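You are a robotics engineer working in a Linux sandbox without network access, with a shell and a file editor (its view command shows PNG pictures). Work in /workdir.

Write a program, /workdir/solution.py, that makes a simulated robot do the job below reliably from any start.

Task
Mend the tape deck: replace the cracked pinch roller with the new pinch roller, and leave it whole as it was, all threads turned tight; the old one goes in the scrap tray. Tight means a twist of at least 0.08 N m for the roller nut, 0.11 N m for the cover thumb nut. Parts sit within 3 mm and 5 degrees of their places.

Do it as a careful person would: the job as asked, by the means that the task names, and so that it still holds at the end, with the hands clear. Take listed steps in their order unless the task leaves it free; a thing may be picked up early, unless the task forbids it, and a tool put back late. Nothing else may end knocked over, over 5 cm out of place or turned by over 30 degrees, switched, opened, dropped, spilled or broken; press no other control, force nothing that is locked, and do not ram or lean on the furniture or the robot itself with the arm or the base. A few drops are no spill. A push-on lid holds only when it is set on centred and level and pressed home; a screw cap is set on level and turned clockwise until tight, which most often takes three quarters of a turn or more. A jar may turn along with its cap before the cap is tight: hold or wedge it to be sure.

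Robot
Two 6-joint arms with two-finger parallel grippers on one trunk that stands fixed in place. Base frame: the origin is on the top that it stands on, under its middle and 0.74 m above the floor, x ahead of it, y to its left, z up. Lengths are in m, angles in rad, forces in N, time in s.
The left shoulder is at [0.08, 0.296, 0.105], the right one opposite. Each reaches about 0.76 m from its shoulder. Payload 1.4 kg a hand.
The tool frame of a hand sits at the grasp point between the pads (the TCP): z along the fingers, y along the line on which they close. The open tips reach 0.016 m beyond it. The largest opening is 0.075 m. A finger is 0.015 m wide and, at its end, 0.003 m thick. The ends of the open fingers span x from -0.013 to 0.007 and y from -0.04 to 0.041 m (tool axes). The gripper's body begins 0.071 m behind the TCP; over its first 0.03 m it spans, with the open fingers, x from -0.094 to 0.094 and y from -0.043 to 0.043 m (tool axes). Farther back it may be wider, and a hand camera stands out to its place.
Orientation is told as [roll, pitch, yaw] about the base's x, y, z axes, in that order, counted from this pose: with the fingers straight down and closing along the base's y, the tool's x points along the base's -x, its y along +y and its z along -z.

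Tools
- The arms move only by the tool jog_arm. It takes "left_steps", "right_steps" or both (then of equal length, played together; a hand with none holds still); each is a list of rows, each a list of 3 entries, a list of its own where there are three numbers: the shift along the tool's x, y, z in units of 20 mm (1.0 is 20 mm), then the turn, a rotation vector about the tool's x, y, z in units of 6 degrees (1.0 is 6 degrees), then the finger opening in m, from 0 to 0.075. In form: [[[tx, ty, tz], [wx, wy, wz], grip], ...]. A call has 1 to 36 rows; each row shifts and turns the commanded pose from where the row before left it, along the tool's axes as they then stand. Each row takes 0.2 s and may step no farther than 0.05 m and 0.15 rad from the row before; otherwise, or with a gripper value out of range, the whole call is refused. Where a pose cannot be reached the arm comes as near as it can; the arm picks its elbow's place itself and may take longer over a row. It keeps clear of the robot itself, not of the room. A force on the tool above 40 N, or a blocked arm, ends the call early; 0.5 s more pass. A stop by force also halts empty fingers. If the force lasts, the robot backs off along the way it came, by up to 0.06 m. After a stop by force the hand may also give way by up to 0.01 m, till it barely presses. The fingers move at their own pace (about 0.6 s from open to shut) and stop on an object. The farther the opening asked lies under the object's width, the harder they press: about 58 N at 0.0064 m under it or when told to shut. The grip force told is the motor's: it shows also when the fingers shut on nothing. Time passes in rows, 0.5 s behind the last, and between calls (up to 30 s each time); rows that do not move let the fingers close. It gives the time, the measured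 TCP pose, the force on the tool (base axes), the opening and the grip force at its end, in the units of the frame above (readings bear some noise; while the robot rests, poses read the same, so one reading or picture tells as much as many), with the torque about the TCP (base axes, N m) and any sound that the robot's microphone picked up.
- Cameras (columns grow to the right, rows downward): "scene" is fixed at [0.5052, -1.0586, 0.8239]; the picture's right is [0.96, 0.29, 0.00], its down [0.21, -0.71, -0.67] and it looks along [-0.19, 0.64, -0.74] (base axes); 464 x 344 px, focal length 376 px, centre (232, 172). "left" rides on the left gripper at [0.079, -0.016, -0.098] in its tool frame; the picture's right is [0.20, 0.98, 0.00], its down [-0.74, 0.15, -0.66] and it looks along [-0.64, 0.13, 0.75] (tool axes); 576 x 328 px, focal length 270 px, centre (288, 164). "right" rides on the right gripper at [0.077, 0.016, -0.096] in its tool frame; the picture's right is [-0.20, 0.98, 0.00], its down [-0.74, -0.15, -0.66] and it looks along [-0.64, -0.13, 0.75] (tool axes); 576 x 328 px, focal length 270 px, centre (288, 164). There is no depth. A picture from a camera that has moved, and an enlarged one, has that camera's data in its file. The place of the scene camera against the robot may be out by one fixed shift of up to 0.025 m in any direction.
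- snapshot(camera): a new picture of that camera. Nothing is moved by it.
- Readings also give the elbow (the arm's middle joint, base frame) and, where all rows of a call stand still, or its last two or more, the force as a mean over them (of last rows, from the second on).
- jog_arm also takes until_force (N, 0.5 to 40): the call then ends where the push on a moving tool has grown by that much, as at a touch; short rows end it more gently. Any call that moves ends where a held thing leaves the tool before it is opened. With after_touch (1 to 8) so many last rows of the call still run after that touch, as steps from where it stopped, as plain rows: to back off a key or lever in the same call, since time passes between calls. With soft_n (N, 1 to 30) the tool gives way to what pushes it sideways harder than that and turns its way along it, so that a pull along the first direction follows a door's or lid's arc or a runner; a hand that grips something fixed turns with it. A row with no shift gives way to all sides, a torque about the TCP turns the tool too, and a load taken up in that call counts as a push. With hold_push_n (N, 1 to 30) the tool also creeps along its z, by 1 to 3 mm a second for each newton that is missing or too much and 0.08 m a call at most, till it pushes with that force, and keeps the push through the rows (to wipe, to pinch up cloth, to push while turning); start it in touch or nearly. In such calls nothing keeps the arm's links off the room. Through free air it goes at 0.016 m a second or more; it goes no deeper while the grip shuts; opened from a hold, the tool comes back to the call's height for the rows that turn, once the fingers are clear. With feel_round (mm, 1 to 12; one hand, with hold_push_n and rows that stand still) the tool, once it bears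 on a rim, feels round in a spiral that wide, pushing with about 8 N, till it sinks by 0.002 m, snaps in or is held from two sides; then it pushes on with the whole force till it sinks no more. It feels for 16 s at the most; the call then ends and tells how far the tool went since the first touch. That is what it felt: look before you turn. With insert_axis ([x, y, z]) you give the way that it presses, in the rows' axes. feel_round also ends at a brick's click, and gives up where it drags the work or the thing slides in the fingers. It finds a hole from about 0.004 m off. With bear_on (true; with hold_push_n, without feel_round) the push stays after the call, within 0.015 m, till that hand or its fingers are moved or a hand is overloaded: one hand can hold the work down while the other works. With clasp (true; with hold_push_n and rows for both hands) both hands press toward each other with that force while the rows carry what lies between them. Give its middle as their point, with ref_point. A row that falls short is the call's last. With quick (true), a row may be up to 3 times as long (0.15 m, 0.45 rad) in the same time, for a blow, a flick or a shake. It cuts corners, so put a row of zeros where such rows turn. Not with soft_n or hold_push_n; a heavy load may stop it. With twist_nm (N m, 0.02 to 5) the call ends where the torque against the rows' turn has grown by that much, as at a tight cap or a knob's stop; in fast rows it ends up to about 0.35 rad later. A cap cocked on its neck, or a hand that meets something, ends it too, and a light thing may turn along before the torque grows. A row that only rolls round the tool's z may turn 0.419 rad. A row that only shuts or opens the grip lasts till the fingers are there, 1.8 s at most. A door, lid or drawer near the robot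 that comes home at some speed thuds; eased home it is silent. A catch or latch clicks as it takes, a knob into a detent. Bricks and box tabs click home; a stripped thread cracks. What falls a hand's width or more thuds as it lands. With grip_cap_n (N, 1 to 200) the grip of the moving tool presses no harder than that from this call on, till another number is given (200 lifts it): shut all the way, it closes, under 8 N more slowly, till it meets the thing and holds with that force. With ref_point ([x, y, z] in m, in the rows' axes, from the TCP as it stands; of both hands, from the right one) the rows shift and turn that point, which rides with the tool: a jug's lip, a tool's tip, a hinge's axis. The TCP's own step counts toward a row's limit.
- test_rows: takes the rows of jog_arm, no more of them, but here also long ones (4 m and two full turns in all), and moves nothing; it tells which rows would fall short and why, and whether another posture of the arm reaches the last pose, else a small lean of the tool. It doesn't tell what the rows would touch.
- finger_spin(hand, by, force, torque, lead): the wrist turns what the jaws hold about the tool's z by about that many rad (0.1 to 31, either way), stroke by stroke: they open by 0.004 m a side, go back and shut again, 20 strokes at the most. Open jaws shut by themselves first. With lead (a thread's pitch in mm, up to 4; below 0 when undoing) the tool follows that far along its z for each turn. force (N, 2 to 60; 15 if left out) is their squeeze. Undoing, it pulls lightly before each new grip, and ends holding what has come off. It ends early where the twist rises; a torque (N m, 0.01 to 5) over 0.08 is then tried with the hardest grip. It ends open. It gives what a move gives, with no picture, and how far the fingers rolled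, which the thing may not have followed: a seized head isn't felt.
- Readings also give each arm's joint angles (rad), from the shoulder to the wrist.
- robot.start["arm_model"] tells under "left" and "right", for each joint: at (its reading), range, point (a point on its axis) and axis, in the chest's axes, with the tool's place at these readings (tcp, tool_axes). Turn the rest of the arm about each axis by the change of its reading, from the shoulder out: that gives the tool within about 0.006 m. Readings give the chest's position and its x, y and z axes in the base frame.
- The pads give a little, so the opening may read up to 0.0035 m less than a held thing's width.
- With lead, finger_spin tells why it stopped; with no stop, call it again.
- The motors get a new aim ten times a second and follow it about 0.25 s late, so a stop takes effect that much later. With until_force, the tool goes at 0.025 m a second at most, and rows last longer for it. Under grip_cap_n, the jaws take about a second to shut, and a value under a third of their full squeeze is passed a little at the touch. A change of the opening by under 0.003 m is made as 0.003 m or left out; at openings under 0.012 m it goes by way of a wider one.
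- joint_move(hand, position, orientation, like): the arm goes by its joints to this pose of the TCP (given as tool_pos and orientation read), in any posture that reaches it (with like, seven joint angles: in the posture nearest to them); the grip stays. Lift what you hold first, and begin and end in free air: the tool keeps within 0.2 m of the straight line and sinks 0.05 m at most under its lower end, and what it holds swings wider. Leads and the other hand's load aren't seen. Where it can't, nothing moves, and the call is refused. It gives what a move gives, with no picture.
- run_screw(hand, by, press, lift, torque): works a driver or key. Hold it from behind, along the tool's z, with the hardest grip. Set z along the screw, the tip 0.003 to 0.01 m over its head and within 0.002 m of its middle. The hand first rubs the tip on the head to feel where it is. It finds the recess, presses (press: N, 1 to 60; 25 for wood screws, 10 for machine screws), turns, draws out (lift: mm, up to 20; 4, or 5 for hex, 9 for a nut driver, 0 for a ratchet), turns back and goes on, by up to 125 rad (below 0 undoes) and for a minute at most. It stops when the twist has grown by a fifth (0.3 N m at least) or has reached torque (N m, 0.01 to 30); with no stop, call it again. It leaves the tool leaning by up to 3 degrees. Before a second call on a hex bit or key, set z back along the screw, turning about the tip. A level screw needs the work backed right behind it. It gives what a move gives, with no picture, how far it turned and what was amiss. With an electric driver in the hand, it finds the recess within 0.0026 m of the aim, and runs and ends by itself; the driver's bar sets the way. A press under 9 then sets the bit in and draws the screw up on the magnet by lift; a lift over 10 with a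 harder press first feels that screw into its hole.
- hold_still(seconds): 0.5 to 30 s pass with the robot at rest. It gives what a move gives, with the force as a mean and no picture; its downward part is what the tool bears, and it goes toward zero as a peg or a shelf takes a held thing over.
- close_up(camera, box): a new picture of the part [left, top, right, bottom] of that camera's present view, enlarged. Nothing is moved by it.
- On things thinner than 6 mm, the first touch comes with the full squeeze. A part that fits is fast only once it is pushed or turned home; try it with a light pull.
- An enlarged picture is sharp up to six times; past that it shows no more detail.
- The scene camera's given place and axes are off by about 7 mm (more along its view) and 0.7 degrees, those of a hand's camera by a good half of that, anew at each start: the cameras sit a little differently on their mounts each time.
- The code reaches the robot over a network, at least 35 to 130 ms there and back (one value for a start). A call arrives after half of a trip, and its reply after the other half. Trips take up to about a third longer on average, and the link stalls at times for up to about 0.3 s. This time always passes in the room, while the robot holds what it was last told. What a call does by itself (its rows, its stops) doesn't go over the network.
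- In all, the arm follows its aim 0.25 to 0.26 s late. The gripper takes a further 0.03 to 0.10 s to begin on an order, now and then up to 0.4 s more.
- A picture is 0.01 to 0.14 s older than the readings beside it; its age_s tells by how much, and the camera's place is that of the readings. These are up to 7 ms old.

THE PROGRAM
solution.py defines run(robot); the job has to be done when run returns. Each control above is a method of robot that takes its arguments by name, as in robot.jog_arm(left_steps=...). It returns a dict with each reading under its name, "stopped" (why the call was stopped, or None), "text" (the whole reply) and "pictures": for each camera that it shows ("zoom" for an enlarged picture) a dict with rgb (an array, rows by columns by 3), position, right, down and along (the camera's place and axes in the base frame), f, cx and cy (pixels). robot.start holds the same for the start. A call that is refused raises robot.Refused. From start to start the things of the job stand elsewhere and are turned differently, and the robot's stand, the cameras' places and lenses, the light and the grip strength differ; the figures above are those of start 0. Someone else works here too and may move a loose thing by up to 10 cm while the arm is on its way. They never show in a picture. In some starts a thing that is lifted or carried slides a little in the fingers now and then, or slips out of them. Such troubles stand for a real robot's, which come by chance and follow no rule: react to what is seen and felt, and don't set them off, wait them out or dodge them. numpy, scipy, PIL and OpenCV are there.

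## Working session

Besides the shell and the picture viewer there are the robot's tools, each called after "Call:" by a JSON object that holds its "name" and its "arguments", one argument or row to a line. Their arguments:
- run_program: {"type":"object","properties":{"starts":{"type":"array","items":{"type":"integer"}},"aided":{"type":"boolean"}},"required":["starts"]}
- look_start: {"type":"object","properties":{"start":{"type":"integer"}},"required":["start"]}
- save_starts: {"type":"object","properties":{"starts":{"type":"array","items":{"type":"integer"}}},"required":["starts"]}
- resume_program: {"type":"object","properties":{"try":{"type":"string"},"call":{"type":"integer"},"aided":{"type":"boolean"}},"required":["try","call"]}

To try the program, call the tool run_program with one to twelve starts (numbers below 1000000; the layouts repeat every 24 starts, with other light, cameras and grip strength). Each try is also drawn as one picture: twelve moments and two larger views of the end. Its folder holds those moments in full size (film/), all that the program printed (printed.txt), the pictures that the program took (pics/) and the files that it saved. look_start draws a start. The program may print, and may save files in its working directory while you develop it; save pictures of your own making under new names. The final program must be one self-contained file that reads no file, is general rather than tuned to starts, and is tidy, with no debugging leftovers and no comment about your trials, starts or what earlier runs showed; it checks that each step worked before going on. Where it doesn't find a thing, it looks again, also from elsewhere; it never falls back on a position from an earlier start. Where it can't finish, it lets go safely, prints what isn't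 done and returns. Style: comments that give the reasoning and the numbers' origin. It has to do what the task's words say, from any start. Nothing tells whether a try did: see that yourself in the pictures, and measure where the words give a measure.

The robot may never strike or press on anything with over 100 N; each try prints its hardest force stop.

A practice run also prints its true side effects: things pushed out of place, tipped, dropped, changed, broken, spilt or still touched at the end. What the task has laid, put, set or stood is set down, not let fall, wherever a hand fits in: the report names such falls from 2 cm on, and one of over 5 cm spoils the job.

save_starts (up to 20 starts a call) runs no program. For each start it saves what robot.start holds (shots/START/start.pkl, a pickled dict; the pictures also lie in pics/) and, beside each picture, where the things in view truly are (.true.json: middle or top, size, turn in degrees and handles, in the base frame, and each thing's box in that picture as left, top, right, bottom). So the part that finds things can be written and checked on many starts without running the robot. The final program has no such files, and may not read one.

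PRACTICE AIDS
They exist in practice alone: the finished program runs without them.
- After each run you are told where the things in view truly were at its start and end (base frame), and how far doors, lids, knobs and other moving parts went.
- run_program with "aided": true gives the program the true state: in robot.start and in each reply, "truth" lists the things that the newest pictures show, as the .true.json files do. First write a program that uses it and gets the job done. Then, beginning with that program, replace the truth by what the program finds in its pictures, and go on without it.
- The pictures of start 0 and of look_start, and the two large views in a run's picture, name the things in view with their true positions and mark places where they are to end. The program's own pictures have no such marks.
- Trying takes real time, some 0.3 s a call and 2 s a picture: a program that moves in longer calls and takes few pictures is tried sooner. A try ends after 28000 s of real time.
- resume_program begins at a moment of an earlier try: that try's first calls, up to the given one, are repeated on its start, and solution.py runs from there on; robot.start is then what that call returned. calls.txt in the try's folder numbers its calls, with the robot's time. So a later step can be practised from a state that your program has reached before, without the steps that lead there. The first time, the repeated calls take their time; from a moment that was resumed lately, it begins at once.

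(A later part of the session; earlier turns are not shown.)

```bash
cd /workdir; cat src/60_job.py
```

```text
# ---------------------------------------------------------------- handling things

class Hand:
    """Finds, takes, carries and puts the parts."""
    TRAVEL = 0.155      # the TCP's height at which fingers and a held ring pass over the studs
    CEILING = 0.19      # higher up, the wrist is at its end and the hand leans
    # Places over the deck, with the wrist's roll in degrees, from which its edges show well.
    STATIONS = ((-0.07, 0, -50), (-0.07, 0, 50), (0.07, 0, 60), (0.07, 0, -50), (0, 0.09, -30))
    # Places over the deck and beside it from which the camera covers all that the arm can reach.
    LOOKOUTS = np.array([(-260, 70), (-240, 120), (-150, 60), (-70, 10), (-60, 110), (60, -10), (60, 110),
                         (150, 50), (130, -80), (0, -110)]) * MM

    def __init__(self, robot, cover, rings):
        self.robot, self.cover = robot, cover
        self.arm = Arm(robot)
        self.eyes = Eyes(robot, self.arm, cover, rings)
        self.carried = None
        self.tray = None
        self.shunned = []       # poses that the hand did not get to

    # ------------------------------------------------------------ getting about

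    def move(self, *poses, slack=0.0, **options):
        """A move that has to arrive, and to keep what it carries. Near its own body or a joint's
        end the robot may cut it short; it is then taken up again, slowly."""
        arm = self.arm
        played = arm.move(*poses, **options)
        for _ in range(2):
            if not played and not arm.reading['stopped']:
                played = arm.move(poses[-1], pace=6 * MM)
        self.check_hold()
        miss = np.linalg.norm((arm.pose() - poses[-1])[:3, 3])
        if miss > 6 * MM: show(arm, 'MISS', poses[-1])  # DEV
        # In free air the soft arm ends up to 11 mm off, and more when it is stretched out.
        if arm.reading['stopped'] or miss > max(slack, 11 * MM, 0.035 * arm.reach()):
            self.give_way(poses[-1])

    def give_way(self, target):
        """Stops pressing on what is in the way, rises a little, and shuns the target from now on."""
        arm = self.arm
        self.shunned.append(target)
        arm.goal = arm.joints.copy()
        arm.move(raised(arm.pose(), np.clip(self.CEILING - arm.pose()[2, 3], 0, 0.015)), pace=5 * MM)
        arm.recentre()
        raise Blocked('the hand is blocked')

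    def check_hold(self):
        thing = self.carried
        if thing is not None and self.arm.opening < thing.span - 4 * MM:
            self.let_go()
            raise Lost(f'the {thing.name} is lost')

    def route(self, target):
        """Up, round the shoulder in an arc, so as to keep clear of the arm's own foot, and down."""
        arm = self.arm
        here, shoulder = arm.pose(arm.goal), arm.shoulder()
        height = max(self.TRAVEL, here[2, 3], target[2, 3])
        if np.linalg.norm(difference(target, here) / np.repeat([15 * MM, 10 * DEG], 3) * [1, 1, 0, 1, 1, 1]) < 1:
            height = max(here[2, 3], target[2, 3])
        ends = np.array([(np.linalg.norm((pose[:3, 3] - shoulder)[:2]), arm.easy_yaw(pose[:3, 3]),
                          wrapped(yaw_of(pose) - arm.easy_yaw(pose[:3, 3]))) for pose in (here, target)])
        count = int(np.max(np.abs(ends[1] - ends[0])[1:] / [25 * DEG, 100 * DEG])) + 1
        arc = [upright((*(shoulder[:2] + radius * np.array([np.cos(angle), np.sin(angle)])), height), angle + roll)
               for radius, angle, roll in np.linspace(*ends, count + 1)[1:-1]]
        return [raised(here, height - here[2, 3]), *arc, raised(target, height - target[2, 3]), target]

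    def travel(self, target, opening=None):
        """The fingers take a new opening only when they are up, clear of everything."""
        arm = self.arm
        up, *across, target = self.route(target)
        if up[2, 3] > arm.pose(arm.goal)[2, 3] + 3 * MM:
            self.move(up, pace=0.015)
        arm.regain()
        arm.grip = opening or arm.grip
        # The long cover's ends would dip in a fast swing.
        self.move(*across, **({'pace': 0.015, 'spin': 0.13} if self.carried is self.cover else {}))
        arm.recentre()
        if target[2, 3] < across[-1][2, 3] - 1 * MM:
            self.move(target, pace=0.012)

    def visit(self, target, opening=None):
        """Travels to a pose that can be done without; tells whether it got there."""
        try:
            self.travel(target, opening)
        except Blocked:
            return False
        return True

    def station(self, x, y, roll, height=TRAVEL):
        point = np.array([x, y, height])
        return upright(point, self.arm.easy_yaw(point) + roll * DEG)

    def choose(self, poses, thing, floor, approach):
        """Of tool poses at a thing, the one with most room, up to 10 mm, from all that stands about
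        and from the robot itself; approach(pose) is where the hand comes from."""
        arm = self.arm
        foot = [drum(0, 0, 50, 0, 52), drum(0, 0, 36, 0, 100), drum(0, 0, 20, 0, 400)]      # the trunk
        foot += [corners + [*arm.kinematics.points[0][:2], 0]
                 for corners in (drum(0, 0, 42, 0, 70), drum(0, 0, 58, 70, 140))]           # the shoulder
        around = [*OBSTACLES, *self.eyes.solids(but=thing), *(apply(inverse(arm.deck), corners) for corners in foot)]
        around = [Solid(corners) for corners in around if corners[:, 2].max() > floor + 3 * MM]
        hand = [Solid(corners) for corners in hand_bodies(thing.opening)]

        def cost(pose):
            """Leaning and rolling count against a pose, and so does having been blocked near it."""
            roll = wrapped(yaw_of(pose) - arm.easy_yaw(pose[:3, 3]))
            blocked = sum(np.linalg.norm(difference(pose, other) / np.repeat([0.05, 25 * DEG], 3)) < 1
                          for other in self.shunned)
            return ((0.15 * lean_of(pose) + 0.005 * abs(roll)) / DEG + 10 * blocked) * MM

        def room(pose, least):
            """The slower checks are left out once the room is known to be under the least."""
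            gap = min(part.gap(at, solid) for at in (pose, approach(pose)) for part in hand for solid in around)
            if gap < least or not arm.reaches(pose):
                return -1
            return min(gap, arm.leeway([*self.route(approach(pose)), pose]) + 2 * MM)

        best, merit = None, -1
        for pose in sorted(poses, key=cost):
            least = max(merit + cost(pose), -1 * MM)
            if least < 10 * MM and (found := room(pose, least)) > least:
                best, merit = pose, found - cost(pose)
        if best is None:
            raise Cramped(f'the hand has no room at the {thing.name}')
        log('chose room %.0f lean %.0f roll %.0f' % ((merit + cost(best)) / MM, lean_of(best) / DEG, wrapped(yaw_of(best) - arm.easy_yaw(best[:3, 3])) / DEG))  # DEV
        return best

    def yaws_at(self, point):
        return self.arm.easy_yaw(point) + np.arange(-110, 111, 10) * DEG

    # ------------------------------------------------------------ finding

    def find_deck(self):
        """Till the wrist's offsets are known, the hand stays 10 mm higher than it travels later."""
        arm, eyes, height = self.arm, self.eyes, self.TRAVEL + 0.01
        arm.grip = WIDE
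        arm.move(raised(arm.pose(), height - arm.pose()[2, 3]))
        for _ in range(3):
            scene, middle = eyes.snapshot('scene'), np.r_[arm.kinematics.points[0][:2] + [0.2, 0], 0.071]
            top = TopView(scene, inverse(scene.camera), middle, 0.7, 5 * MM)
            score, pose = top.find(DECK_PLAN, np.arange(0, 360, 4) * DEG)
            if score > 0.4:
                arm.deck = raised(pose, -pose[2, 3])
                # Over something dark a fingertip does not show; it is then looked at from elsewhere.
                poses = [self.station(*station, height) for station in ((0, 0, 0), *self.STATIONS)]
                if (any(self.visit(pose) and eyes.fit_fingers() for pose in poses)
                        and self.visit(poses[0]) and eyes.catch_deck(700, 90)):
                    return
            # The arm may be hiding the deck: swing it aside and look again.
            arm.follow(np.linspace(arm.goal, [-1.2, *arm.goal[1:]], 15))
        raise Failure('the tape deck was not found')

    def calibrate(self):
        """Pictures from poses that differ in place and roll tell the joints' offsets. Rolled to the
        right, the camera sees only some 70 samples of the deck's outline."""
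        seen = sum(self.visit(self.station(*station)) and self.eyes.catch_deck(40, 50) for station in self.STATIONS)
        log('offsets', self.arm.offsets / DEG)  # DEV
        if seen < 3:
            raise Failure('the deck is not seen well enough to work on it')

    def survey(self, near, height=TRAVEL):
        """Takes pictures from one lookout after another, first those that face a point.
        Gives the middle of what each shows."""
        arm, views = self.arm, []
        for point in np.c_[self.LOOKOUTS, np.full(len(self.LOOKOUTS), height)]:
            for yaw in arm.easy_yaw(point) + np.array([-40, 15, 70]) * DEG:
                views.append((point[:2] + 0.04 * np.array([np.cos(yaw), np.sin(yaw)]), upright(point, yaw)))
        for middle, pose in sorted(views, key=lambda view: np.linalg.norm(view[0] - near[:2])):
            opening = None if self.carried else 0.004       # shut fingers hide least
            if arm.leeway(self.route(pose)) > 0 and self.visit(pose, opening):
                self.eyes.look()
                yield middle

    def hunt(self, thing):
        """Looks for a thing on all that it may stand on. What has been seen before may have fallen:
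        back on its pin, or over."""
        eyes, fallen = self.eyes, thing.place is not None
        log('HUNT', thing.name)  # DEV
        # What has not been seen yet is sought on the arm's own side of the deck first.
        near, thing.askew = thing.place[:3, 3].copy() if fallen else np.array([-0.3, 0.08, 0]), False
        height = self.TRAVEL + 0.015 * (thing is self.cover)        # lodged on the heads, it stands 0.14 m high
        if fallen and self.visit(upright((*thing.home[:2], height), 90 * DEG), WIDE):
            eyes.look()
            gauged = eyes.gauge(thing, thing.pin_heights())
            if eyes.examine(thing, [level((*thing.home[:2], z)) for z in thing.pin_heights()]) or gauged:
                return
        for middle in self.survey(near, height):
            finds = eyes.search_floors(thing, middle)
            for score, pose in finds:
                if score > 0.5:
                    # By its top alone, one ring may pass for another that stands farther off.
                    sure = eyes.measure(thing, pose, least_share=0.75 if fallen else 0.55)
                    if fallen and eyes.examine(thing, [pose]) or sure:
                        return
            if thing is self.cover:
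                spots = [[eyes.nearer(finds[0][1], rise) for rise in (0, 0.012, 0.024, 0.036)]]
            else:
                spots = [[spot] for spot in eyes.suspects(thing, middle)] if fallen else []
            if any(eyes.examine(thing, some) for some in spots):
                return
        raise Failure(f'the {thing.name} was not found')

    def find_tray(self):
        """The far side of the deck from the arm is searched first."""
        for middle in self.survey(np.array([0.3, 0.05]) if self.tray is None else self.tray[:2, 3]):
            score, pose = self.eyes.search_tray(middle, 0.3)
            if score > 1.2:
                self.tray = pose
                return
        raise Failure('the scrap tray was not found')

    def sight(self, thing, reach=0.012):
        """Finds a thing near its place in the latest picture. If it is half hidden, the grip will tell."""
        if thing.askew:
            self.eyes.measure(thing, thing.place)
            return
        score, pose = self.eyes.search(thing, thing.place[:3, 3], reach)
        # On a shiny nut the search may take the foot for the top, so the known place is tried too.
        if not (score > 0.25 and self.eyes.measure(thing, pose, thing.place) or self.eyes.screened(thing)):
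            raise Lost(f'the {thing.name} is lost')

    # ------------------------------------------------------------ taking

    def grasp(self, ring, yaw, lean=0.0):
        """The tool's pose for gripping a ring. Leant about its closing line, the pads stay upright. They pinch
        10 mm beyond the TCP, and reach 7 mm below the ring's middle, but not down to its floor."""
        tool, middle = leaning(yaw, lean), apply(ring.place, ring.middle)
        bottom = max(ring.corners()[:, 2].min() + 1.8 * MM, middle[2] - 7 * MM)
        lowest = apply(tool, np.vstack([FINGER_OUTER, FINGER_INNER]) * MM)[:, 2].min()
        return frame((*(middle - apply(tool, (0, 0, 0.01)))[:2], bottom - lowest), tool[:3, :3])

    def short_of(self, thing, grasp, room=0.018):
        """The hand drawn back from a grasp past the thing's top; 18 mm past it, the fingers do not hide it."""
        depth = thing.height if thing is self.cover else min(np.ptp(thing.corners()[:, 2]), thing.width)
        return backed(grasp, depth + room)

    def choose_grip(self, thing):
        """A function that gives the tool's pose for gripping a thing, wherever that is seen by then."""
        thing.grip_across(thing.width)
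        if thing is self.cover:
            grip = self.cover_grip()
            return lambda: thing.place @ grip
        if not thing.on_pin():
            return partial(self.grasp, thing, *self.find_room(thing))
        # Below the roller nut, the capstan and the heads leave room for the fingers on one line only.
        return partial(self.grasp, thing, self.arm.easy_yaw(thing.home) if isinstance(thing, Nut) else 90 * DEG)

    def cover_grip(self):
        """The tool's pose in the cover's frame. It is held low, so that the hand can lift it over the studs
        without leaning. After a fall it is taken higher up, where there is room, and as square as the wrist can."""
        cover = self.cover
        if not cover.askew:
            return upright((0, 0, 22 * MM), 0)
        cover.opening = WIDE
        poses = [self.arm.reached(cover.place @ upright((x * MM, 0, 32 * MM), 0)) for x in (0, -12, 12)]
        pose = self.choose(poses, cover, cover.corners()[:, 2].min(), partial(self.short_of, cover))
        return inverse(cover.place) @ pose

    def find_room(self, ring):
        """The yaw and the lean for a loose ring: across its rim or, on edge, by its faces. Where room is short, the
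        fingers open less. To be stood up, a ring that lies over on the cover is taken from its top's side."""
        middle, axis = apply(ring.place, ring.middle), ring.place[:2, 2]
        yaws = self.yaws_at(middle)
        share = np.abs(axis[1] * np.cos(yaws) - axis[0] * np.sin(yaws))     # of its axis along the closing line
        rim, faces = yaws[share < np.sin(12 * DEG)], yaws[share > np.cos(15 * DEG)]
< truncated lines 269-389 >
...       ways = sorted((leaning(yaw, lean) for yaw in self.yaws_at(stand)), key=lambda way: -apply(way, pointer) @ left)
        poses = [self.lowered(frame(stand - apply(way @ ring.held, ring.middle)) @ way, stand[2]) for way in ways]
        pose = self.choose(list(filter(self.arm.reaches, poses))[:3], ring, stand[2], lambda pose: raised(pose, 0.02))
        self.travel(raised(pose, 0.012))
        self.eyes.look()
        self.move(raised(pose, -4 * MM), slack=0.02, pace=3 * MM)
        show(self.arm, 'laid', pose, 'slant %.0f lean %.0f' % (slant / DEG, lean / DEG))  # DEV
        self.release()
        self.move(raised(pose, 0.035), pace=8 * MM)
        self.travel(upright(stand + [0, 0, 0.06], yaw_of(pose)), WIDE)
        self.eyes.look()
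        if not self.eyes.examine(ring, [level(stand)]):
            raise Lost(f'the {ring.name} is lost')

    def set_down(self):
        """Stands the carried thing on its berth."""
        thing = self.carried
        if thing.askew and thing is not self.cover:
            return self.stand_up()
        point, yaw, thing.askew = thing.berth, thing.berth_yaw, False
        if yaw is None:
            ways = [self.holding_at(point, yaw) for yaw in self.yaws_at(point)]
            yaw = heading(self.choose(ways, thing, point[2], lambda pose: raised(pose, 0.03)) @ thing.held)
        self.travel(self.holding_at(point + [0, 0, 0.012], yaw))
        self.eyes.look(refit=True)
        self.eyes.measure_held(thing)
        # 3 mm past the surface presses with about 2 N.
        self.move(self.holding_at(point - [0, 0, 3 * MM], yaw), slack=0.03, pace=3 * MM)
        show(self.arm, 'down', None, (self.eyes.pose_of(thing)[:3, 3] - point) / MM)  # DEV
        self.release()
        thing.place[2, 3] = point[2]
        self.eyes.look()
        self.sight(thing)

    def line_up(self, target):
        """Looks and trims in turn till a picture shows the carried thing at the target."""
        thing = self.carried
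        for _ in range(5):
            self.eyes.look()
            self.eyes.measure_held(thing)
            error = difference(target, self.eyes.pose_of(thing))
            log('  lined', error[:3] / MM, (error[3:] / DEG).round(1))  # DEV
            if np.linalg.norm(error[:2]) < 0.55 * MM and abs(error[2]) < 1.2 * MM and abs(error[5]) < thing.yaw_within:
                return
            self.arm.trim(target, thing.held, 0.35 * MM, 0.7 * thing.yaw_within)
            self.check_hold()

    def lower_home(self):
        """Lowers the carried thing from just over its pin, by ever firmer pushes; tells whether it is down."""
        arm, thing = self.arm, self.carried
        depth = self.eyes.pose_of(thing)[2, 3] - thing.tip + 5 * MM
        arm.follow(np.linspace(arm.joints, arm.sinking(depth), 6)[1:])
        self.check_hold()
        show(arm, 'sunk', None, (self.eyes.pose_of(thing)[:3, 3] - (*thing.home[:2], thing.tip)) / MM)  # DEV
        if self.eyes.pose_of(thing)[2, 3] < thing.tip - 1.3 * MM:
            if any(self.slide(thing.rest - push * MM) < thing.rest + 1 * MM for push in (2, 4, 7)):
                return True
        # It may have slid in the fingers on the way, and be down all the same.
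        self.eyes.look()
        self.eyes.measure_held(thing)
        return self.eyes.pose_of(thing)[2, 3] < thing.rest + 1 * MM

    def put_on(self, yaw):
        """Puts the carried thing on its pin. The tip's chamfer catches a miss of 1.2 mm; where the thing
        lands on the tip all the same, it is lifted and tried round about. If it has also slid or
        pivoted in the fingers, it is set down for a new grip instead."""
        arm, thing, gripped = self.arm, self.carried, self.carried.held
        self.travel(self.holding_at((*thing.home[:2], thing.clear + 2 * MM), yaw))
        self.eyes.look(refit=True)
        self.eyes.measure_held(thing)
        ring = [1.2 * MM * np.array([np.cos(angle), np.sin(angle)]) for angle in np.arange(6) * 140 * DEG]
        for miss in [0, 0, *ring]:
            over = np.r_[thing.home[:2] + miss, thing.tip + 2 * MM]
            self.move(self.holding_at(over, yaw), pace=4 * MM)
            # The shoulder alone moves the hand on an arc, which strays on the way down to the tip.
            stray = (arm.pose(arm.sinking(2.5 * MM)) @ thing.held - arm.pose() @ thing.held)[:3, 3] * [1, 1, 0]
            self.line_up(level(over - stray, yaw))
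            if self.lower_home():
                self.release()
                self.eyes.look()
                if not self.eyes.gauge(thing, [thing.rest]):
                    raise Lost(f'the {thing.name} is lost')
                return
            if np.linalg.norm(difference(thing.held, gripped) / np.repeat([2 * MM, 3 * DEG], 3)) > 1:
                log('SLID', difference(thing.held, gripped) / np.repeat([MM, DEG], 3))  # DEV
                self.draw_off()
                return self.set_down()
            self.slide(thing.tip + 5 * MM)
        raise Blocked(f'the {thing.name} does not go on')

    def put_in_tray(self):
        """So far out the hand has to lean; rolled aside, it reaches farthest."""
        arm, eyes, thing = self.arm, self.eyes, self.carried
        for _ in range(4):
            point = self.tray[:3, 3] - 0.01 * level((0, 0, 0), arm.easy_yaw(self.tray[:3, 3]))[:3, 0]
            ways = [self.lowered(arm.reached(upright(point + [0, 0, 0.025], yaw)), TRAY_FLOOR)
                    for yaw in self.yaws_at(point)]
            pose = self.choose(ways, thing, 0, lambda pose: raised(pose, 0.05))
            self.travel(raised(pose, 0.05))
            eyes.picture = eyes.snapshot()
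            score, tray = eyes.search_tray(self.tray[:3, 3], 0.06)
            if score < 0.7:
                self.find_tray()
                continue
            moved, self.tray = np.linalg.norm(tray[:2, 3] - self.tray[:2, 3]), tray
            if moved < 0.015:
                self.move(raised(pose, -5 * MM), slack=0.025, pace=6 * MM)
                show(arm, 'in tray', pose)  # DEV
                self.release()
                thing.place[2, 3] = TRAY_FLOOR
                self.move(raised(pose, 0.04), pace=0.012)
                eyes.picture = eyes.snapshot()
                return self.sight(thing, 0.04)
        raise Failure('the scrap tray does not stay in its place')

    def in_tray(self, thing):
        x, y, z = apply(inverse(self.tray), thing.place[:3, 3])
        return abs(x) < 0.055 and abs(y) < 0.04 and z < 0.012

    def shift(self, thing, put, arrived):
        """Takes a thing and puts it. If it has been moved or slips, it is sought and taken again.
        What was taken at a slant, or twice did not get there, is set down for a better grip."""
        lost, setbacks, trouble = thing.place is None, 0, f'the {thing.name} does not stay in its place'
        for _ in range(16):
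            try:
                if lost:
                    self.hunt(thing)
                    lost = False
                if self.carried is None:
                    if arrived():
                        return
                    self.take(thing)
                    setbacks = 0
                if thing is self.cover or not thing.askew:
                    self.draw_off()
                if setbacks % 3 == 2 or thing.askew or lean_of(inverse(thing.held)) > 8 * DEG:
                    self.set_down()
                else:
                    put()
            except Lost as error:
                log('LOST', __import__('traceback').format_exc()[-420:])  # DEV
                lost, setbacks, trouble = self.carried is None, setbacks + 1, error
        raise Failure(trouble)

    def retire(self):
        """Leaves what the hand still holds on its pin, its berth or else what is under it, and lifts the hand clear."""
        thing = self.carried
        if thing is not None:
            point = self.eyes.pose_of(thing)[:3, 3]
            if np.linalg.norm(point[:2] - thing.home[:2]) > 3 * MM or point[2] > thing.tip - 2 * MM:
                with suppress(Failure):
                    self.set_down()
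        if self.carried is not None:
            self.arm.move(self.lowered(self.arm.pose(), 0), pace=4 * MM, until_force=10)
            self.release()
        here = self.arm.pose()
        self.arm.move(raised(here, max(self.CEILING - here[2, 3], 0)))

    # ------------------------------------------------------------ threads

    def stroke(self, nut, angle, spin=0.25, **options):
        """Turns the gripped nut about its stud, following the thread. Gives the turns that it made."""
        arm, axis = self.arm, frame(nut.home)
        start = arm.pose()
        poses = [raised(axis @ level((0, 0, 0), turned) @ inverse(axis) @ start, nut.pitch * turned / (2 * np.pi))
                 for turned in ramp(angle, spin)]
        arm.move(*poses, pace=1, spin=1, **options)
        self.check_grip(nut)
        return (self.roll(nut, arm.pose()) - self.roll(nut, start)) / (2 * np.pi)

    def roll(self, nut, pose):
        """The hand's yaw at a stud, counted without a jump over the wrist's range."""
        middle = self.arm.easy_yaw(nut.home)
        return middle + wrapped(yaw_of(pose) - middle)

    def regrip(self, nut, yaw):
        """Opens and swings back to the yaw over the nut: in a fast swing the hand strays by 10 mm."""
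        arm = self.arm
        arm.set_grip(nut.opening)
        arm.regain()
        now, lift, target = self.roll(nut, arm.pose()), nut.height + 2 * MM, self.grasp(nut, yaw)
        over = [raised(self.grasp(nut, now + turned), lift) for turned in (0, 0, *ramp(yaw - now, 0.42), yaw - now)]
        self.move(*over, *(raised(target, lift * share) for share in (0.5, 0.1, -0.1)), pace=1, spin=1)
        show(arm, 'back', target)  # DEV
        arm.recentre()
        self.settle(target, 1.5 * MM, 10 * DEG)

    def comes_up(self):
        """A light pull: a nut in its thread rises by under 1 mm, a free one goes with the hand."""
        arm = self.arm
        start, joints = arm.pose(), arm.joints
        arm.follow(np.linspace(joints, arm.sinking(-7 * MM), 5)[1:])
        rise = arm.pose()[2, 3] - start[2, 3]
        show(arm, 'pull %.1f' % (rise / MM), start)  # DEV
        if rise < 1.8 * MM:
            arm.follow(joints[None])
        return rise >= 1.8 * MM

    def unscrew(self, nut):
        """Ends with the free nut in the fingers."""
        arm = self.arm
        self.reach_for(nut)
        yaw = arm.easy_yaw(nut.home)
        nut.place[:2, 3] = nut.home[:2]
        low, high = arm.roll_range(self.grasp(nut, 0)[:3, 3])
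        turns = max((nut.place[2, 3] - nut.home[2]) / nut.pitch, 0)
        stops = 0
        for strokes in range(24):
            self.close_on(nut, 55 if strokes < 2 else 25)       # a tight nut would slip in a light grip
            if turns > nut.TURNS - 0.5:
                held = inverse(arm.pose()) @ level(nut.place[:3, 3], yaw)
                held[1, 3] = 0      # the fingers have centred it
                if self.comes_up():
                    nut.held, self.carried = held, nut
                    return
            # Near the top, a nut that turns hard is a free one jammed on its stud. The wrist's own
            # friction may read as such a twist, so the limit is widened after each stop.
            limit = {'twist_nm': 0.15 + 0.06 * stops} if turns > nut.TURNS - 1.3 else {}
            # It comes free after 6.1 turns; spun on much farther, it may climb off its stud.
            angle = min(high - yaw, 2 * np.pi * max(nut.TURNS + 0.3 - turns, 0.3))
            turns += self.stroke(nut, angle, **limit)
            stops += arm.reading['stopped'] is not None
            nut.place[2, 3] = min(nut.home[2] + nut.pitch * turns, nut.rest)
            show(arm, 'turned %.2f' % turns, self.grasp(nut, high))  # DEV
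            yaw = low
            self.regrip(nut, yaw)
        raise Failure(f'the {nut.name} does not come off')

    def screw_on(self, nut):
        """Runs a nut that rests on its stud down, with a light press and a grip that slips before a
        thread takes harm, and tightens it. Tells whether it did, or else jammed or spun on top."""
        arm = self.arm
        low, high = arm.roll_range(self.grasp(nut, 0)[:3, 3])
        turns, stops = 0.0, 0
        self.regrip(nut, high)
        while turns < nut.TURNS + 3 and stops < 5:
            twist = 0.12 + 0.05 * min(stops, 2)
            self.close_on(nut, 160 * twist)         # the pads slip at 0.009 N m for each newton
            turned = -self.stroke(nut, low - high, 0.15 if turns < 1 or stops else 0.25, press=2.5, twist_nm=twist)
            stopped = arm.reading['stopped'] is not None
            turns, stops = turns + turned, stops + stopped
            nut.place = level((*nut.home[:2], max(nut.place[2, 3] - nut.pitch * turned, nut.home[2])))
            show(arm, 'turned %.2f' % turns, self.grasp(nut, yaw_of(arm.pose())))  # DEV
            self.regrip(nut, high)
            self.eyes.look()
            seen = self.eyes.gauge(nut, [nut.place[2, 3]])
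            nut.place[:2, 3] = nut.home[:2]
            log(truth(self.robot, nut.name[-9:]))  # DEV
            # The camera tells the height to 1.5 mm only: it is the twist that proves the seat.
            due = stopped and (turns > nut.TURNS - 0.3 or stops > 2) or turns > nut.TURNS + 1.2
            if due and nut.place[2, 3] < nut.home[2] + 2.5 * MM:
                if self.tighten(nut, 29):
                    return True
                self.regrip(nut, high)
            elif seen and turns > 4 and nut.place[2, 3] > nut.rest - 1 * MM:
                break
        return False

    def tighten(self, nut, steps):
        """The seat gives like a spring, by 0.012 N m a degree: the nut is turned on in small steps, so many
        at most, till two readings pass its twist by nearly twice the 0.07 N m that they may err by."""
        arm, twists, enough = self.arm, [0], nut.twist + 0.13
        low, _ = arm.roll_range(self.grasp(nut, 0)[:3, 3])
        self.regrip(nut, arm.easy_yaw(nut.home) + 50 * DEG)
        self.close_on(nut, 45)
        while min(twists[-2:]) < enough and self.roll(nut, arm.pose()) > low + 15 * DEG and len(twists) <= steps:
            self.stroke(nut, -6 * DEG)
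            twists.append(arm.reading['right_moment'][2])
            show(arm, 'wrench %.2f' % twists[-1], None, truth(self.robot, nut.name[-9:]))  # DEV
        arm.set_grip(nut.opening)
        return min(twists[-2:]) >= enough

    def retighten(self, nut):
        """Goes back to a seated nut; tells whether it soon proves tight. Of the steps allowed for that,
        up to seven go to the pads' riding over a ridge of the knurl."""
        with suppress(Lost):
            self.travel(self.short_of(nut, self.grasp(nut, self.arm.easy_yaw(nut.home) + 50 * DEG)), nut.opening)
            self.eyes.look(refit=True)
            return self.tighten(nut, 13)
        return False
```

```bash
cd /workdir; cat src/65_steps.py src/40_arm.py
```

```text
# ---------------------------------------------------------------- the job

class Job:
    """The steps of the leaflet. What comes off is parked on the deck, where its height is known."""

    def __init__(self, robot):
        self.cover = Cover()
        self.left_nut = Nut('left thumb nut', (11.0, 2.7), 13, (*STUDS[0], 110), 123, (-66, 64), 0.8, 0.11)
        self.right_nut = Nut('right thumb nut', (11.0, 2.7), 13, (*STUDS[1], 110), 123, (66, 64), 0.8, 0.11)
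        self.roller_nut = Nut('roller nut', (11.5, 3.3), 11.3, (*SPINDLE, 93.7), 102, (118, -14), 1.0, 0.08)
        self.spacer = Ring('spacer', (10.5, 3.4), 6.8, (*SPINDLE, 86.6), 102, (120, 72))
        self.old_roller = Ring('cracked roller', (16, 8.1), 13, (*SPINDLE, 73.5), 102, (-125, -10))
        self.new_roller = Ring('new roller', (16, 8.1, 3.3), 13, (*SPINDLE, 73.5), 102, (-125, -10))
        self.new_roller.place, self.new_roller.black = None, True
        self.hand = Hand(robot, self.cover, [self.left_nut, self.right_nut, self.roller_nut, self.spacer,
                                             self.old_roller, self.new_roller])

    def park(self, part):
        self.hand.shift(part, self.hand.set_down, lambda: part.on_berth(15 * MM))

    def scrap(self, part):
        self.hand.find_tray()
        self.hand.shift(part, self.hand.put_in_tray, lambda: self.hand.in_tray(part))

    def mount(self, part, yaw):
        self.hand.shift(part, lambda: self.hand.put_on(yaw),
                        lambda: part.on_pin() and part.place[2, 3] < part.rest + 2.5 * MM)

    def fasten(self, nut):
        """A nut that does not run down is taken off, looked at and started anew."""
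        hand = self.hand
        for _ in range(4):
            self.mount(nut, hand.arm.easy_yaw(nut.home) + 30 * DEG)
            with suppress(Lost):
                if hand.screw_on(nut):
                    return
                self.park(nut)
            hand.hunt(nut)
        raise Failure(f'the {nut.name} does not run down its thread')

    def cross_tighten(self):
        """Drawing one end of the cover down eases the nut at its other end. So the two are
        tightened in turn till both prove tight, one after the other."""
        proofs = 0
        for nut in (self.left_nut, self.right_nut) * 5:
            proofs = proofs + 1 if self.hand.retighten(nut) else 0
            if proofs == 2:
                return
        raise Failure('the thumb nuts do not stay tight')

    def steps(self):
        return [('find the deck', self.hand.find_deck),
                ('measure the arm against the deck', self.hand.calibrate),
                ('take off the left thumb nut', lambda: self.park(self.left_nut)),
                ('take off the right thumb nut', lambda: self.park(self.right_nut)),
                ('take off the cover', lambda: self.park(self.cover)),
                ('take off the roller nut', lambda: self.park(self.roller_nut)),
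                ('take off the spacer', lambda: self.park(self.spacer)),
                ('put the cracked roller in the scrap tray', lambda: self.scrap(self.old_roller)),
                ('put on the new roller', lambda: self.mount(self.new_roller, 90 * DEG)),
                ('put on the spacer', lambda: self.mount(self.spacer, 90 * DEG)),
                ('screw on the roller nut', lambda: self.fasten(self.roller_nut)),
                ('put on the cover', lambda: self.mount(self.cover, 0)),
                ('screw on the left thumb nut', lambda: self.fasten(self.left_nut)),
                ('screw on the right thumb nut', lambda: self.fasten(self.right_nut)),
                ('tighten the thumb nuts in turn', self.cross_tighten)]


def run(robot):
    job = Job(robot)
    steps = job.steps()
    try:
        while steps:
            steps[0][1]()
            del steps[0]
        print('The pinch roller is replaced, and all three nuts are tight.')
    except (Failure, robot.Refused) as trouble:
        print(f'Stopped: {trouble}. Not done:', '; '.join(name for name, _ in steps))
    with suppress(robot.Refused):
        job.hand.retire()


# ---------------------------------------------------------------- the arm

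class Arm:
    """Moves the right hand to true poses, given in the deck frame.

    The motors' readings are out by a fixed angle at each joint. These angles and the deck's
    place are fitted to the hand poses seen in pictures; what is left over at the latest
    picture is added as a local correction.
    """
    ROW = 0.2
    # The soft wrist joints follow their command this much later than the big ones (s).
    DELAY = np.array([0, 0, 0, 0.14, 0.14, 0.14])
    STIFFNESS = np.array([80, 80, 80, 10, 10, 10])      # N m a radian, from pushes on the deck
    MARGIN = 0.035          # room at a joint's end for the command to lead the joint
    # The elbow is straight at 0.25 rad. Kept bent, it also keeps the upper arm off the deck's studs.
    LEAST_BEND = 0.8

    def __init__(self, robot):
        self.robot = robot
        self.kinematics = Kinematics(robot.start)
        self.offsets = np.zeros(6)
        self.deck = np.eye(4)
        self.correction = np.zeros(6)
        self.sightings = []
        self.take(robot.start)
        self.command = self.joints.copy()
        self.goal = self.joints.copy()
        self.grip = min(self.opening, WIDE)
        self.adrift = False
        self.bias = np.zeros(6)         # what trims have added to the command since the last free move
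        self.sticking = np.array([1.4, 1.2, 1.4, 1.3, 1.7, 1.5])     # in units of the sliding friction

    def take(self, reply):
        """Keeps a reply's readings. Angles read to 0.1 degree only, so the place is matched exactly."""
        self.reading = reply
        self.opening = reply['right_width']
        rough = np.array(reply['right_joint angles'])[Kinematics.JOINTS]
        self.joints = self.kinematics.solve(read_pose(reply), rough, rough - 0.02, rough + 0.02)
        return reply

    def model(self, joints):
        return inverse(self.deck) @ self.kinematics.pose(joints + self.offsets)

    def pose(self, joints=None):
        return nudged(self.model(self.joints if joints is None else joints), self.correction)

    def joints_for(self, pose, near=None):
        """The joints' ranges hold both for their readings and for their true angles."""
        low = self.kinematics.low + np.maximum(self.MARGIN + self.offsets, 0.01)
        high = self.kinematics.high - np.maximum(self.MARGIN - self.offsets, 0.01)
        low[2] = self.LEAST_BEND
        near = self.goal if near is None else near
        target = self.deck @ nudged(pose, -self.correction)
        return self.kinematics.solve(target, near + self.offsets, low, high) - self.offsets

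    def reached(self, pose):
        """The pose that the hand would truly take for this one."""
        point = pose[:3, 3]
        halfway = self.easy_yaw(point) + wrapped(yaw_of(pose) - self.easy_yaw(point)) / 2
        return self.pose(self.joints_for(pose, self.joints_for(upright(point, halfway))))

    def reaches(self, pose):
        return np.linalg.norm(difference(self.reached(pose), pose)[3:]) < 2 * DEG

    def shoulder(self):
        return apply(inverse(self.deck), self.kinematics.points[0])

    def reach(self):
        return np.linalg.norm((self.pose(self.goal)[:3, 3] - self.shoulder())[:2])

    def easy_yaw(self, point):
        """The yaw at which the wrist's roll is in the middle of its range: away from the shoulder."""
        away = point - self.shoulder()
        return np.arctan2(away[1], away[0])

    def roll_range(self, point):
        """The lowest and highest yaw at which the hand can stand upright on the point."""
        ends = []
        for step in (-3 * DEG, 3 * DEG):
            yaw, joints = self.easy_yaw(point), self.goal
            while abs(yaw - self.easy_yaw(point)) < 130 * DEG:
                pose = upright(point, yaw + step)
                joints = self.joints_for(pose, joints)
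                if abs(difference(self.pose(joints), pose)[5]) > 0.5 * DEG:
                    break
                yaw += step
            ends.append(yaw)
        return ends

    def friction(self):
        """How far each joint trails its command while it slides (rad), from ramps up and down.
        The shoulder's friction grows with its load, that is with the arm's reach."""
        return np.array([7, 2.5 + 58 * self.reach(), 15, 10.5, 11, 11]) * 1e-3

    def learn(self, seen, refit):
        """Takes in the hand's true pose as a picture showed it."""
        if refit:
            self.sightings.append((self.joints, seen))
            start = self.deck

            def misses(x):
                deck = nudged(start, np.r_[x[6:9], 0, 0, x[9]])
                rows = [difference(deck @ pose, self.kinematics.pose(joints + x[:6]))
                        for joints, pose in self.sightings]
                # Good to 0.5 mm and 0.2 degrees; the big joints are seldom out by over a degree.
                return np.r_[(np.array(rows) / np.repeat([0.5 * MM, 0.2 * DEG], 3)).ravel(),
                             x[:6] / (np.array([1, 0.5, 0.5, 3, 3, 3]) * DEG)]

            x = least_squares(misses, np.r_[self.offsets, np.zeros(4)], x_scale=0.01, loss='soft_l1',
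                              f_scale=2, max_nfev=8).x
            self.offsets, self.deck = x[:6], nudged(start, np.r_[x[6:9], 0, 0, x[9]])
        self.correction = difference(seen, self.model(self.joints))

    def rows(self, commands):
        """Joint commands as relative tool steps, and whether they need quick rows."""
        rows, last, longest = [], self.kinematics.pose(self.command), 0
        for joints in commands:
            pose = self.kinematics.pose(joints)
            step = inverse(last) @ pose
            shift, spin = step[:3, 3], turn_vector(step)
            # A plain row may step 0.05 m and 0.15 rad, a quick one three times as far.
            length = max(np.linalg.norm(shift) / 0.049, np.linalg.norm(spin) / 0.148)
            parts = int(length / 3) + 1
            for k in range(parts):
                rows.append([(turn(-spin * k / parts) @ shift / parts / 0.02).tolist(),
                             (spin / parts / (6 * DEG)).tolist(), float(self.grip)])
            last, longest = pose, max(longest, length)
        return rows, longest > 1

    def leeway(self, poses):
        """The robot keeps well clear of its own body. This is how far it would let the hand stray
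        at the end of a way through the poses, in steps of 4 mm; under zero if it would not get there."""
        path = self.path(poses, 0.1, 0.42)
        count = len(self.rows(path)[0])
        strays = [self.joints_for(nudged(poses[-1], size * MM * way), path[-1])
                  for size in (4, 8) for way in np.vstack([np.eye(6)[:2], -np.eye(6)[:3]])]
        text = self.robot.test_rows(right_steps=self.rows([*path, *strays])[0][:36])['text']
        short = re.search(r'fall short: row (\d+)', text)
        return 4 * MM * ((int(short[1]) - 1 - count) // 5 if short else 2)

    def play(self, commands, **options):
        """Sends joint commands, one a row. Tells whether all were played."""
        commands = np.clip(commands, self.kinematics.low + 0.012, self.kinematics.high - 0.012)
        rows, quick = self.rows(commands)
        self.command = commands[-1]
        if quick:
            options['quick'] = True
        for first in range(0, len(rows), 36):
            reply = self.take(self.robot.jog_arm(right_steps=rows[first:first + 36], **options))
            if reply['stopped'] or 'short by' in reply['text']:
                # The robot has put its command where the hand is, to within the friction.
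                self.command, self.goal, self.adrift = self.joints.copy(), self.joints.copy(), True
                return False
        return True

    def regain(self):
        """After a stop, in free air: shaking brings the joints onto the robot's true command."""
        if self.adrift:
            self.adrift = False
            sizes = np.linspace(2.8, 1.4, 10) * (-1) ** np.arange(10)
            self.play([*(self.command + size * self.friction() for size in sizes), self.command])
            self.command, self.goal = self.joints.copy(), self.joints.copy()

    def path(self, poses, pace, spin):
        """Joints along straight lines through the poses, a row every pace (m) or spin (rad),
        and every 25 mm of height."""
        stops = [self.pose(self.goal)]
        for pose in poses:
            rolls = [wrapped(yaw_of(p) - self.easy_yaw(p[:3, 3])) for p in (stops[-1], pose)]
            if abs(rolls[1] - rolls[0]) > 140 * DEG:        # the short way round may lead past the roll's end
                middle = (stops[-1][:3, 3] + pose[:3, 3]) / 2
                stops.append(upright(middle, self.easy_yaw(middle) + np.mean(rolls)))
            stops.append(pose)
        joints, path = self.goal, []
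        for last, pose in zip(stops, stops[1:]):
            step = difference(pose, last)
            count = 1 + int(max(np.linalg.norm(step[:3]) / pace, np.linalg.norm(step[3:]) / spin, abs(step[2]) / 0.025))
            for k in range(1, count + 1):
                joints = self.joints_for(nudged(last, step * k / count), joints)
                path.append(joints)

    def follow(self, path, dither=0.0, press=0.0, **options):
        """Runs along a joint path. Each command leads its joint by its friction and its delay.
        A dither, in units of the friction, keeps a part from jamming on its pin; press is a
        downward force (N) that the joints keep up on the way."""
        self.goal = path[-1]
        friction = self.friction()
        lead = np.clip(self.command - self.joints, -friction, friction)
        path = np.vstack([self.joints, path, path[-1], path[-1]])
        commands = []
        for k in range(1, len(path) - 1):
            lead = np.clip(lead + friction * (path[k] - path[k - 1]) / 0.002, -friction, friction)
            speed = (path[k + 1] - path[k - 1]) / (2 * self.ROW)
            load = -press * self.kinematics.forward(path[k] + self.offsets)[1][2] / self.STIFFNESS
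            commands.append(path[k] + lead + load + self.DELAY * speed + dither * friction * (-1) ** k)
        return self.play([*commands, self.goal], **options)

    def move(self, *poses, pace=0.025, spin=0.22, **options):
        return self.follow(self.path(poses, pace, spin), **options)

    def recentre(self):
        """After a move in free air. My copy of the robot's command, summed up from relative
        rows, drifts by some mrad in a hundred calls; it shows in what the joints miss their goal by.
        What friction cannot account for is mended at once."""
        miss, sticking = self.joints - self.goal, 1.6 * self.friction()
        self.command = self.command + 0.3 * np.clip(miss, -0.015, 0.015) + miss - np.clip(miss, -sticking, sticking)
        self.bias = np.zeros(6)

    def trim(self, target, held=np.eye(4), within=0.5 * MM, yaw_within=3 * DEG):
        """Brings the held frame onto the target's place and yaw, finer than friction lets a plain
        move: a pulse of one row slides a joint by half of what it exceeds its sticking by.
        Only shoulder and wrist are pulsed; what that tilts the hand is slight. A miss of over
        8 mm is not friction's doing, and is not pushed against."""
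        used, told = [1, 3, 4, 5], [0, 1, 2, 5]
        slack = np.array([within, within, max(within, 1 * MM), yaw_within])
        for _ in range(8):
            pose = self.pose() @ held
            error = difference(target, pose)[told]
            if np.linalg.norm(error[:2]) < within and np.all(np.abs(error) < slack) or np.abs(error[:3]).max() > 8 * MM:
                return
            effect = np.array([difference(self.pose(self.joints + 1e-3 * axis) @ held, pose)[told] / 1e-3
                               for axis in np.eye(6)[used]]).T
            wanted, moved = np.zeros(6), np.zeros(6)
            wanted[used] = np.linalg.solve(effect, error * (np.abs(error) > [0, 0, 0.7, 0.7] * slack))
            wanted[used] *= np.linalg.norm(effect * wanted[used] / slack[:, None], axis=0) > 0.55
            self.goal = np.where(wanted != 0, self.joints + wanted, self.goal)
            sticking = self.sticking * self.friction() * np.sign(wanted)
            if not self.play([self.goal + sticking + np.clip(wanted, -0.02, 0.02), self.goal]):
                return
            # A pulse falls short where the joint sticks harder, or its command lies farther back.
            # It does so too where the hand is caught, so the command is mended by 15 mrad at most.
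            moved[used] = np.linalg.solve(effect, difference(self.pose() @ held, pose)[told])
            short = 0.6 * np.clip(wanted - moved, -0.008, 0.008) * (wanted != 0)
            self.sticking = np.clip(self.sticking + 0.7 * short * np.sign(wanted) / self.friction(), 0.8, 2.4)
            short = np.clip(self.bias + short, -0.015, 0.015) - self.bias
            self.command, self.bias = self.command - short, self.bias + short
            log('    pulse', error * [1e3, 1e3, 1e3, 1 / DEG], wanted[used] * 1e3, moved[used] * 1e3, self.sticking[used].round(2).tolist())  # DEV

    def sinking(self, depth):
        """The joints that lower the hand by the shoulder alone. The hand works at about the
        shoulder's height, so this is nearly straight down, and no other joint's friction errs."""
        fall = (self.pose()[2, 3] - self.pose(self.joints + [0, 1e-3, 0, 0, 0, 0])[2, 3]) / 1e-3
        return self.joints + [0, depth / fall, 0, 0, 0, 0]

    def set_grip(self, opening, **options):
        self.grip = opening
        return self.play([self.command], **options)
```

```bash
cd /workdir; sed -n 258,395p src/60_job.py
```

```text
        pose = self.choose(poses, cover, cover.corners()[:, 2].min(), partial(self.short_of, cover))
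        return inverse(cover.place) @ pose

    def find_room(self, ring):
        """The yaw and the lean for a loose ring: across its rim or, on edge, by its faces. Where room is short, the
        fingers open less. To be stood up, a ring that lies over on the cover is taken from its top's side."""
        middle, axis = apply(ring.place, ring.middle), ring.place[:2, 2]
        yaws = self.yaws_at(middle)
        share = np.abs(axis[1] * np.cos(yaws) - axis[0] * np.sin(yaws))     # of its axis along the closing line
        rim, faces = yaws[share < np.sin(12 * DEG)], yaws[share > np.cos(15 * DEG)]
        leans = np.array([0, 15, -15, 30, -30, -40]) * DEG
        sets = [(span, gap, list(product(some, leans)))
                for gap in (15 * MM, 7 * MM) for span, some in ((ring.width, rim), (ring.height, faces))]
        if tilt_of(ring.place) > 45 * DEG and np.linalg.norm(middle - self.cover.top()) < 0.03:
            sets.insert(0, (ring.width, 15 * MM, [way for way in product(rim, (40 * DEG, -40 * DEG))
                                                  if not ring.BOSS or leaning(*way)[:2, 2] @ axis < 0.3]))
        if ring.on_berth(8 * MM):       # it was stood there to be taken upright, as its pin requires
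            sets.insert(0, (ring.width, 15 * MM, list(product(rim, [0]))))
        for span, gap, ways in sets:
            ring.grip_across(span, gap)
            poses = [self.grasp(ring, *way) for way in ways]
            with suppress(Cramped):
                best = self.choose(poses, ring, ring.corners()[:, 2].min(), partial(self.short_of, ring))
                return next(way for way, pose in zip(ways, poses) if pose is best)
        raise Cramped(f'the hand has no room at the {ring.name}')

    def reach_for(self, thing):
        """Brings the open fingers round a thing."""
        grasp = self.choose_grip(thing)
        self.travel(self.short_of(thing, grasp()), thing.opening)
        self.eyes.look(refit=True)
        self.sight(thing)
        if not thing.askew:
            thing.place = level(thing.place[:3, 3], yaw_of(grasp()))
        target = grasp()
        above = self.short_of(thing, target, 2 * MM)
        if thing.opening < thing.span + 10 * MM:
            self.move(above, pace=0.008)
            self.settle(above, 0.7 * MM, 2 * thing.yaw_within)
        self.move(above, target, pace=0.008)
        if thing.place[2, 3] > 0.05:        # on the table the deck is too far to tell the pose better
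            self.eyes.look()
        self.settle(target, 0.7 * MM, 2 * thing.yaw_within)
        show(self.arm, 'at ' + thing.name, target)  # DEV

    def settle(self, target, within, yaw_within):
        self.arm.trim(target, within=within, yaw_within=yaw_within)
        if np.linalg.norm((self.arm.pose() - target)[:3, 3]) > 4 * MM:
            self.give_way(target)

    def close_on(self, thing, force=25):
        self.arm.set_grip(0, grip_cap_n=force)
        self.check_grip(thing)

    def check_grip(self, thing):
        if abs(self.arm.opening - thing.span) > 3.5 * MM:
            self.arm.set_grip(thing.opening)
            raise Lost(f'the {thing.name} is lost')

    def take(self, thing):
        """Grips a thing and notes how it sits in the hand, while it still stands level."""
        if isinstance(thing, Nut) and thing.on_pin():
            return self.unscrew(thing)
        self.reach_for(thing)
        self.close_on(thing)
        if thing.place[2, 3] > 0.05:
            self.eyes.look()
        else:
            self.eyes.picture = self.eyes.snapshot()
        tool = self.arm.pose()
        # The fingers have centred it between them.
        thing.place[:2, 3] -= tool[:2, 1] * apply(inverse(tool) @ thing.place, thing.middle)[1]
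        self.eyes.measure(thing, thing.place)
        thing.grip_across(thing.span)
        thing.held, self.carried = inverse(self.arm.pose()) @ thing.place, thing
        show(self.arm, 'holds', None, 'held', thing.held[:3, 3] / MM)  # DEV

    def holding_at(self, point, yaw):
        """The tool's pose that holds the carried thing level on the point."""
        return level(point, yaw) @ inverse(self.carried.held)

    def slide(self, height, pace=2.5 * MM):
        """Moves the carried thing straight along its pin; gives the height that its underside got to."""
        here = self.eyes.pose_of(self.carried)
        self.move(self.holding_at((*here[:2, 3], height), heading(here)), slack=1, pace=pace, dither=0.7)
        show(self.arm, 'slid', None, (self.eyes.pose_of(self.carried)[:3, 3] - (*here[:2, 3], height)) / MM)  # DEV
        return self.eyes.pose_of(self.carried)[2, 3]

    def draw_off(self):
        """Lifts the carried thing off its pin, if that is under it."""
        thing = self.carried
        for _ in range(4):
            pose = self.eyes.pose_of(thing)
            if not thing.overhangs_pin(pose) or pose[2, 3] > thing.clear - 4 * MM:
                return
            self.slide(thing.clear, pace=(5 if thing is self.cover else 2.5) * MM)
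        self.release()
        raise Lost(f'the {thing.name} sticks on its pin')

    # ------------------------------------------------------------ putting

    def let_go(self):
        thing = self.carried
        pose = self.eyes.pose_of(thing)
        thing.place = pose if thing.askew else level(pose[:3, 3], heading(pose))
        thing.held, self.carried = None, None

    def release(self):
        opening = self.carried.opening
        self.let_go()
        self.arm.set_grip(opening)

    def lowered(self, pose, floor):
        """The pose at the height where the carried thing or a finger touches the floor."""
        corners = np.vstack([apply(self.carried.held, self.carried.solid), *hand_solids(self.arm.opening)[1:]])
        return raised(pose, floor - apply(pose, corners)[:, 2].min())

    def stand_up(self):
        """Lays a ring that was taken askew on the cover, where the hand has room to lean 45 degrees. So it
        goes from its top onto its edge, and from there onto its foot; the last 12 degrees it tips by itself."""
        ring, stand = self.carried, self.cover.top()
        slant = np.arctan2(-ring.held[0, 2], -ring.held[2, 2])
        if not ring.BOSS:
            slant = wrapped(2 * slant) / 2
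        aim = np.sign(slant) * 90 * DEG * np.ceil((abs(slant) - 57 * DEG) / (90 * DEG))
        lean = np.clip(aim - slant, -45 * DEG, 45 * DEG) * (ring.span == ring.width)
        # The hand leans farthest with its wrist to the left of the arm. Where it need not lean now,
        # the ring's top is turned that way for the next grip.
        pointer = (0, 0, -1) if abs(lean) > 20 * DEG else ring.held[:3, 2]
        left = level((0, 0, 0), self.arm.easy_yaw(stand) + 105 * DEG)[:3, 0]
        ways = sorted((leaning(yaw, lean) for yaw in self.yaws_at(stand)), key=lambda way: -apply(way, pointer) @ left)
        poses = [self.lowered(frame(stand - apply(way @ ring.held, ring.middle)) @ way, stand[2]) for way in ways]
        pose = self.choose(list(filter(self.arm.reaches, poses))[:3], ring, stand[2], lambda pose: raised(pose, 0.02))
        self.travel(raised(pose, 0.012))
        self.eyes.look()
        self.move(raised(pose, -4 * MM), slack=0.02, pace=3 * MM)
        show(self.arm, 'laid', pose, 'slant %.0f lean %.0f' % (slant / DEG, lean / DEG))  # DEV
        self.release()
```

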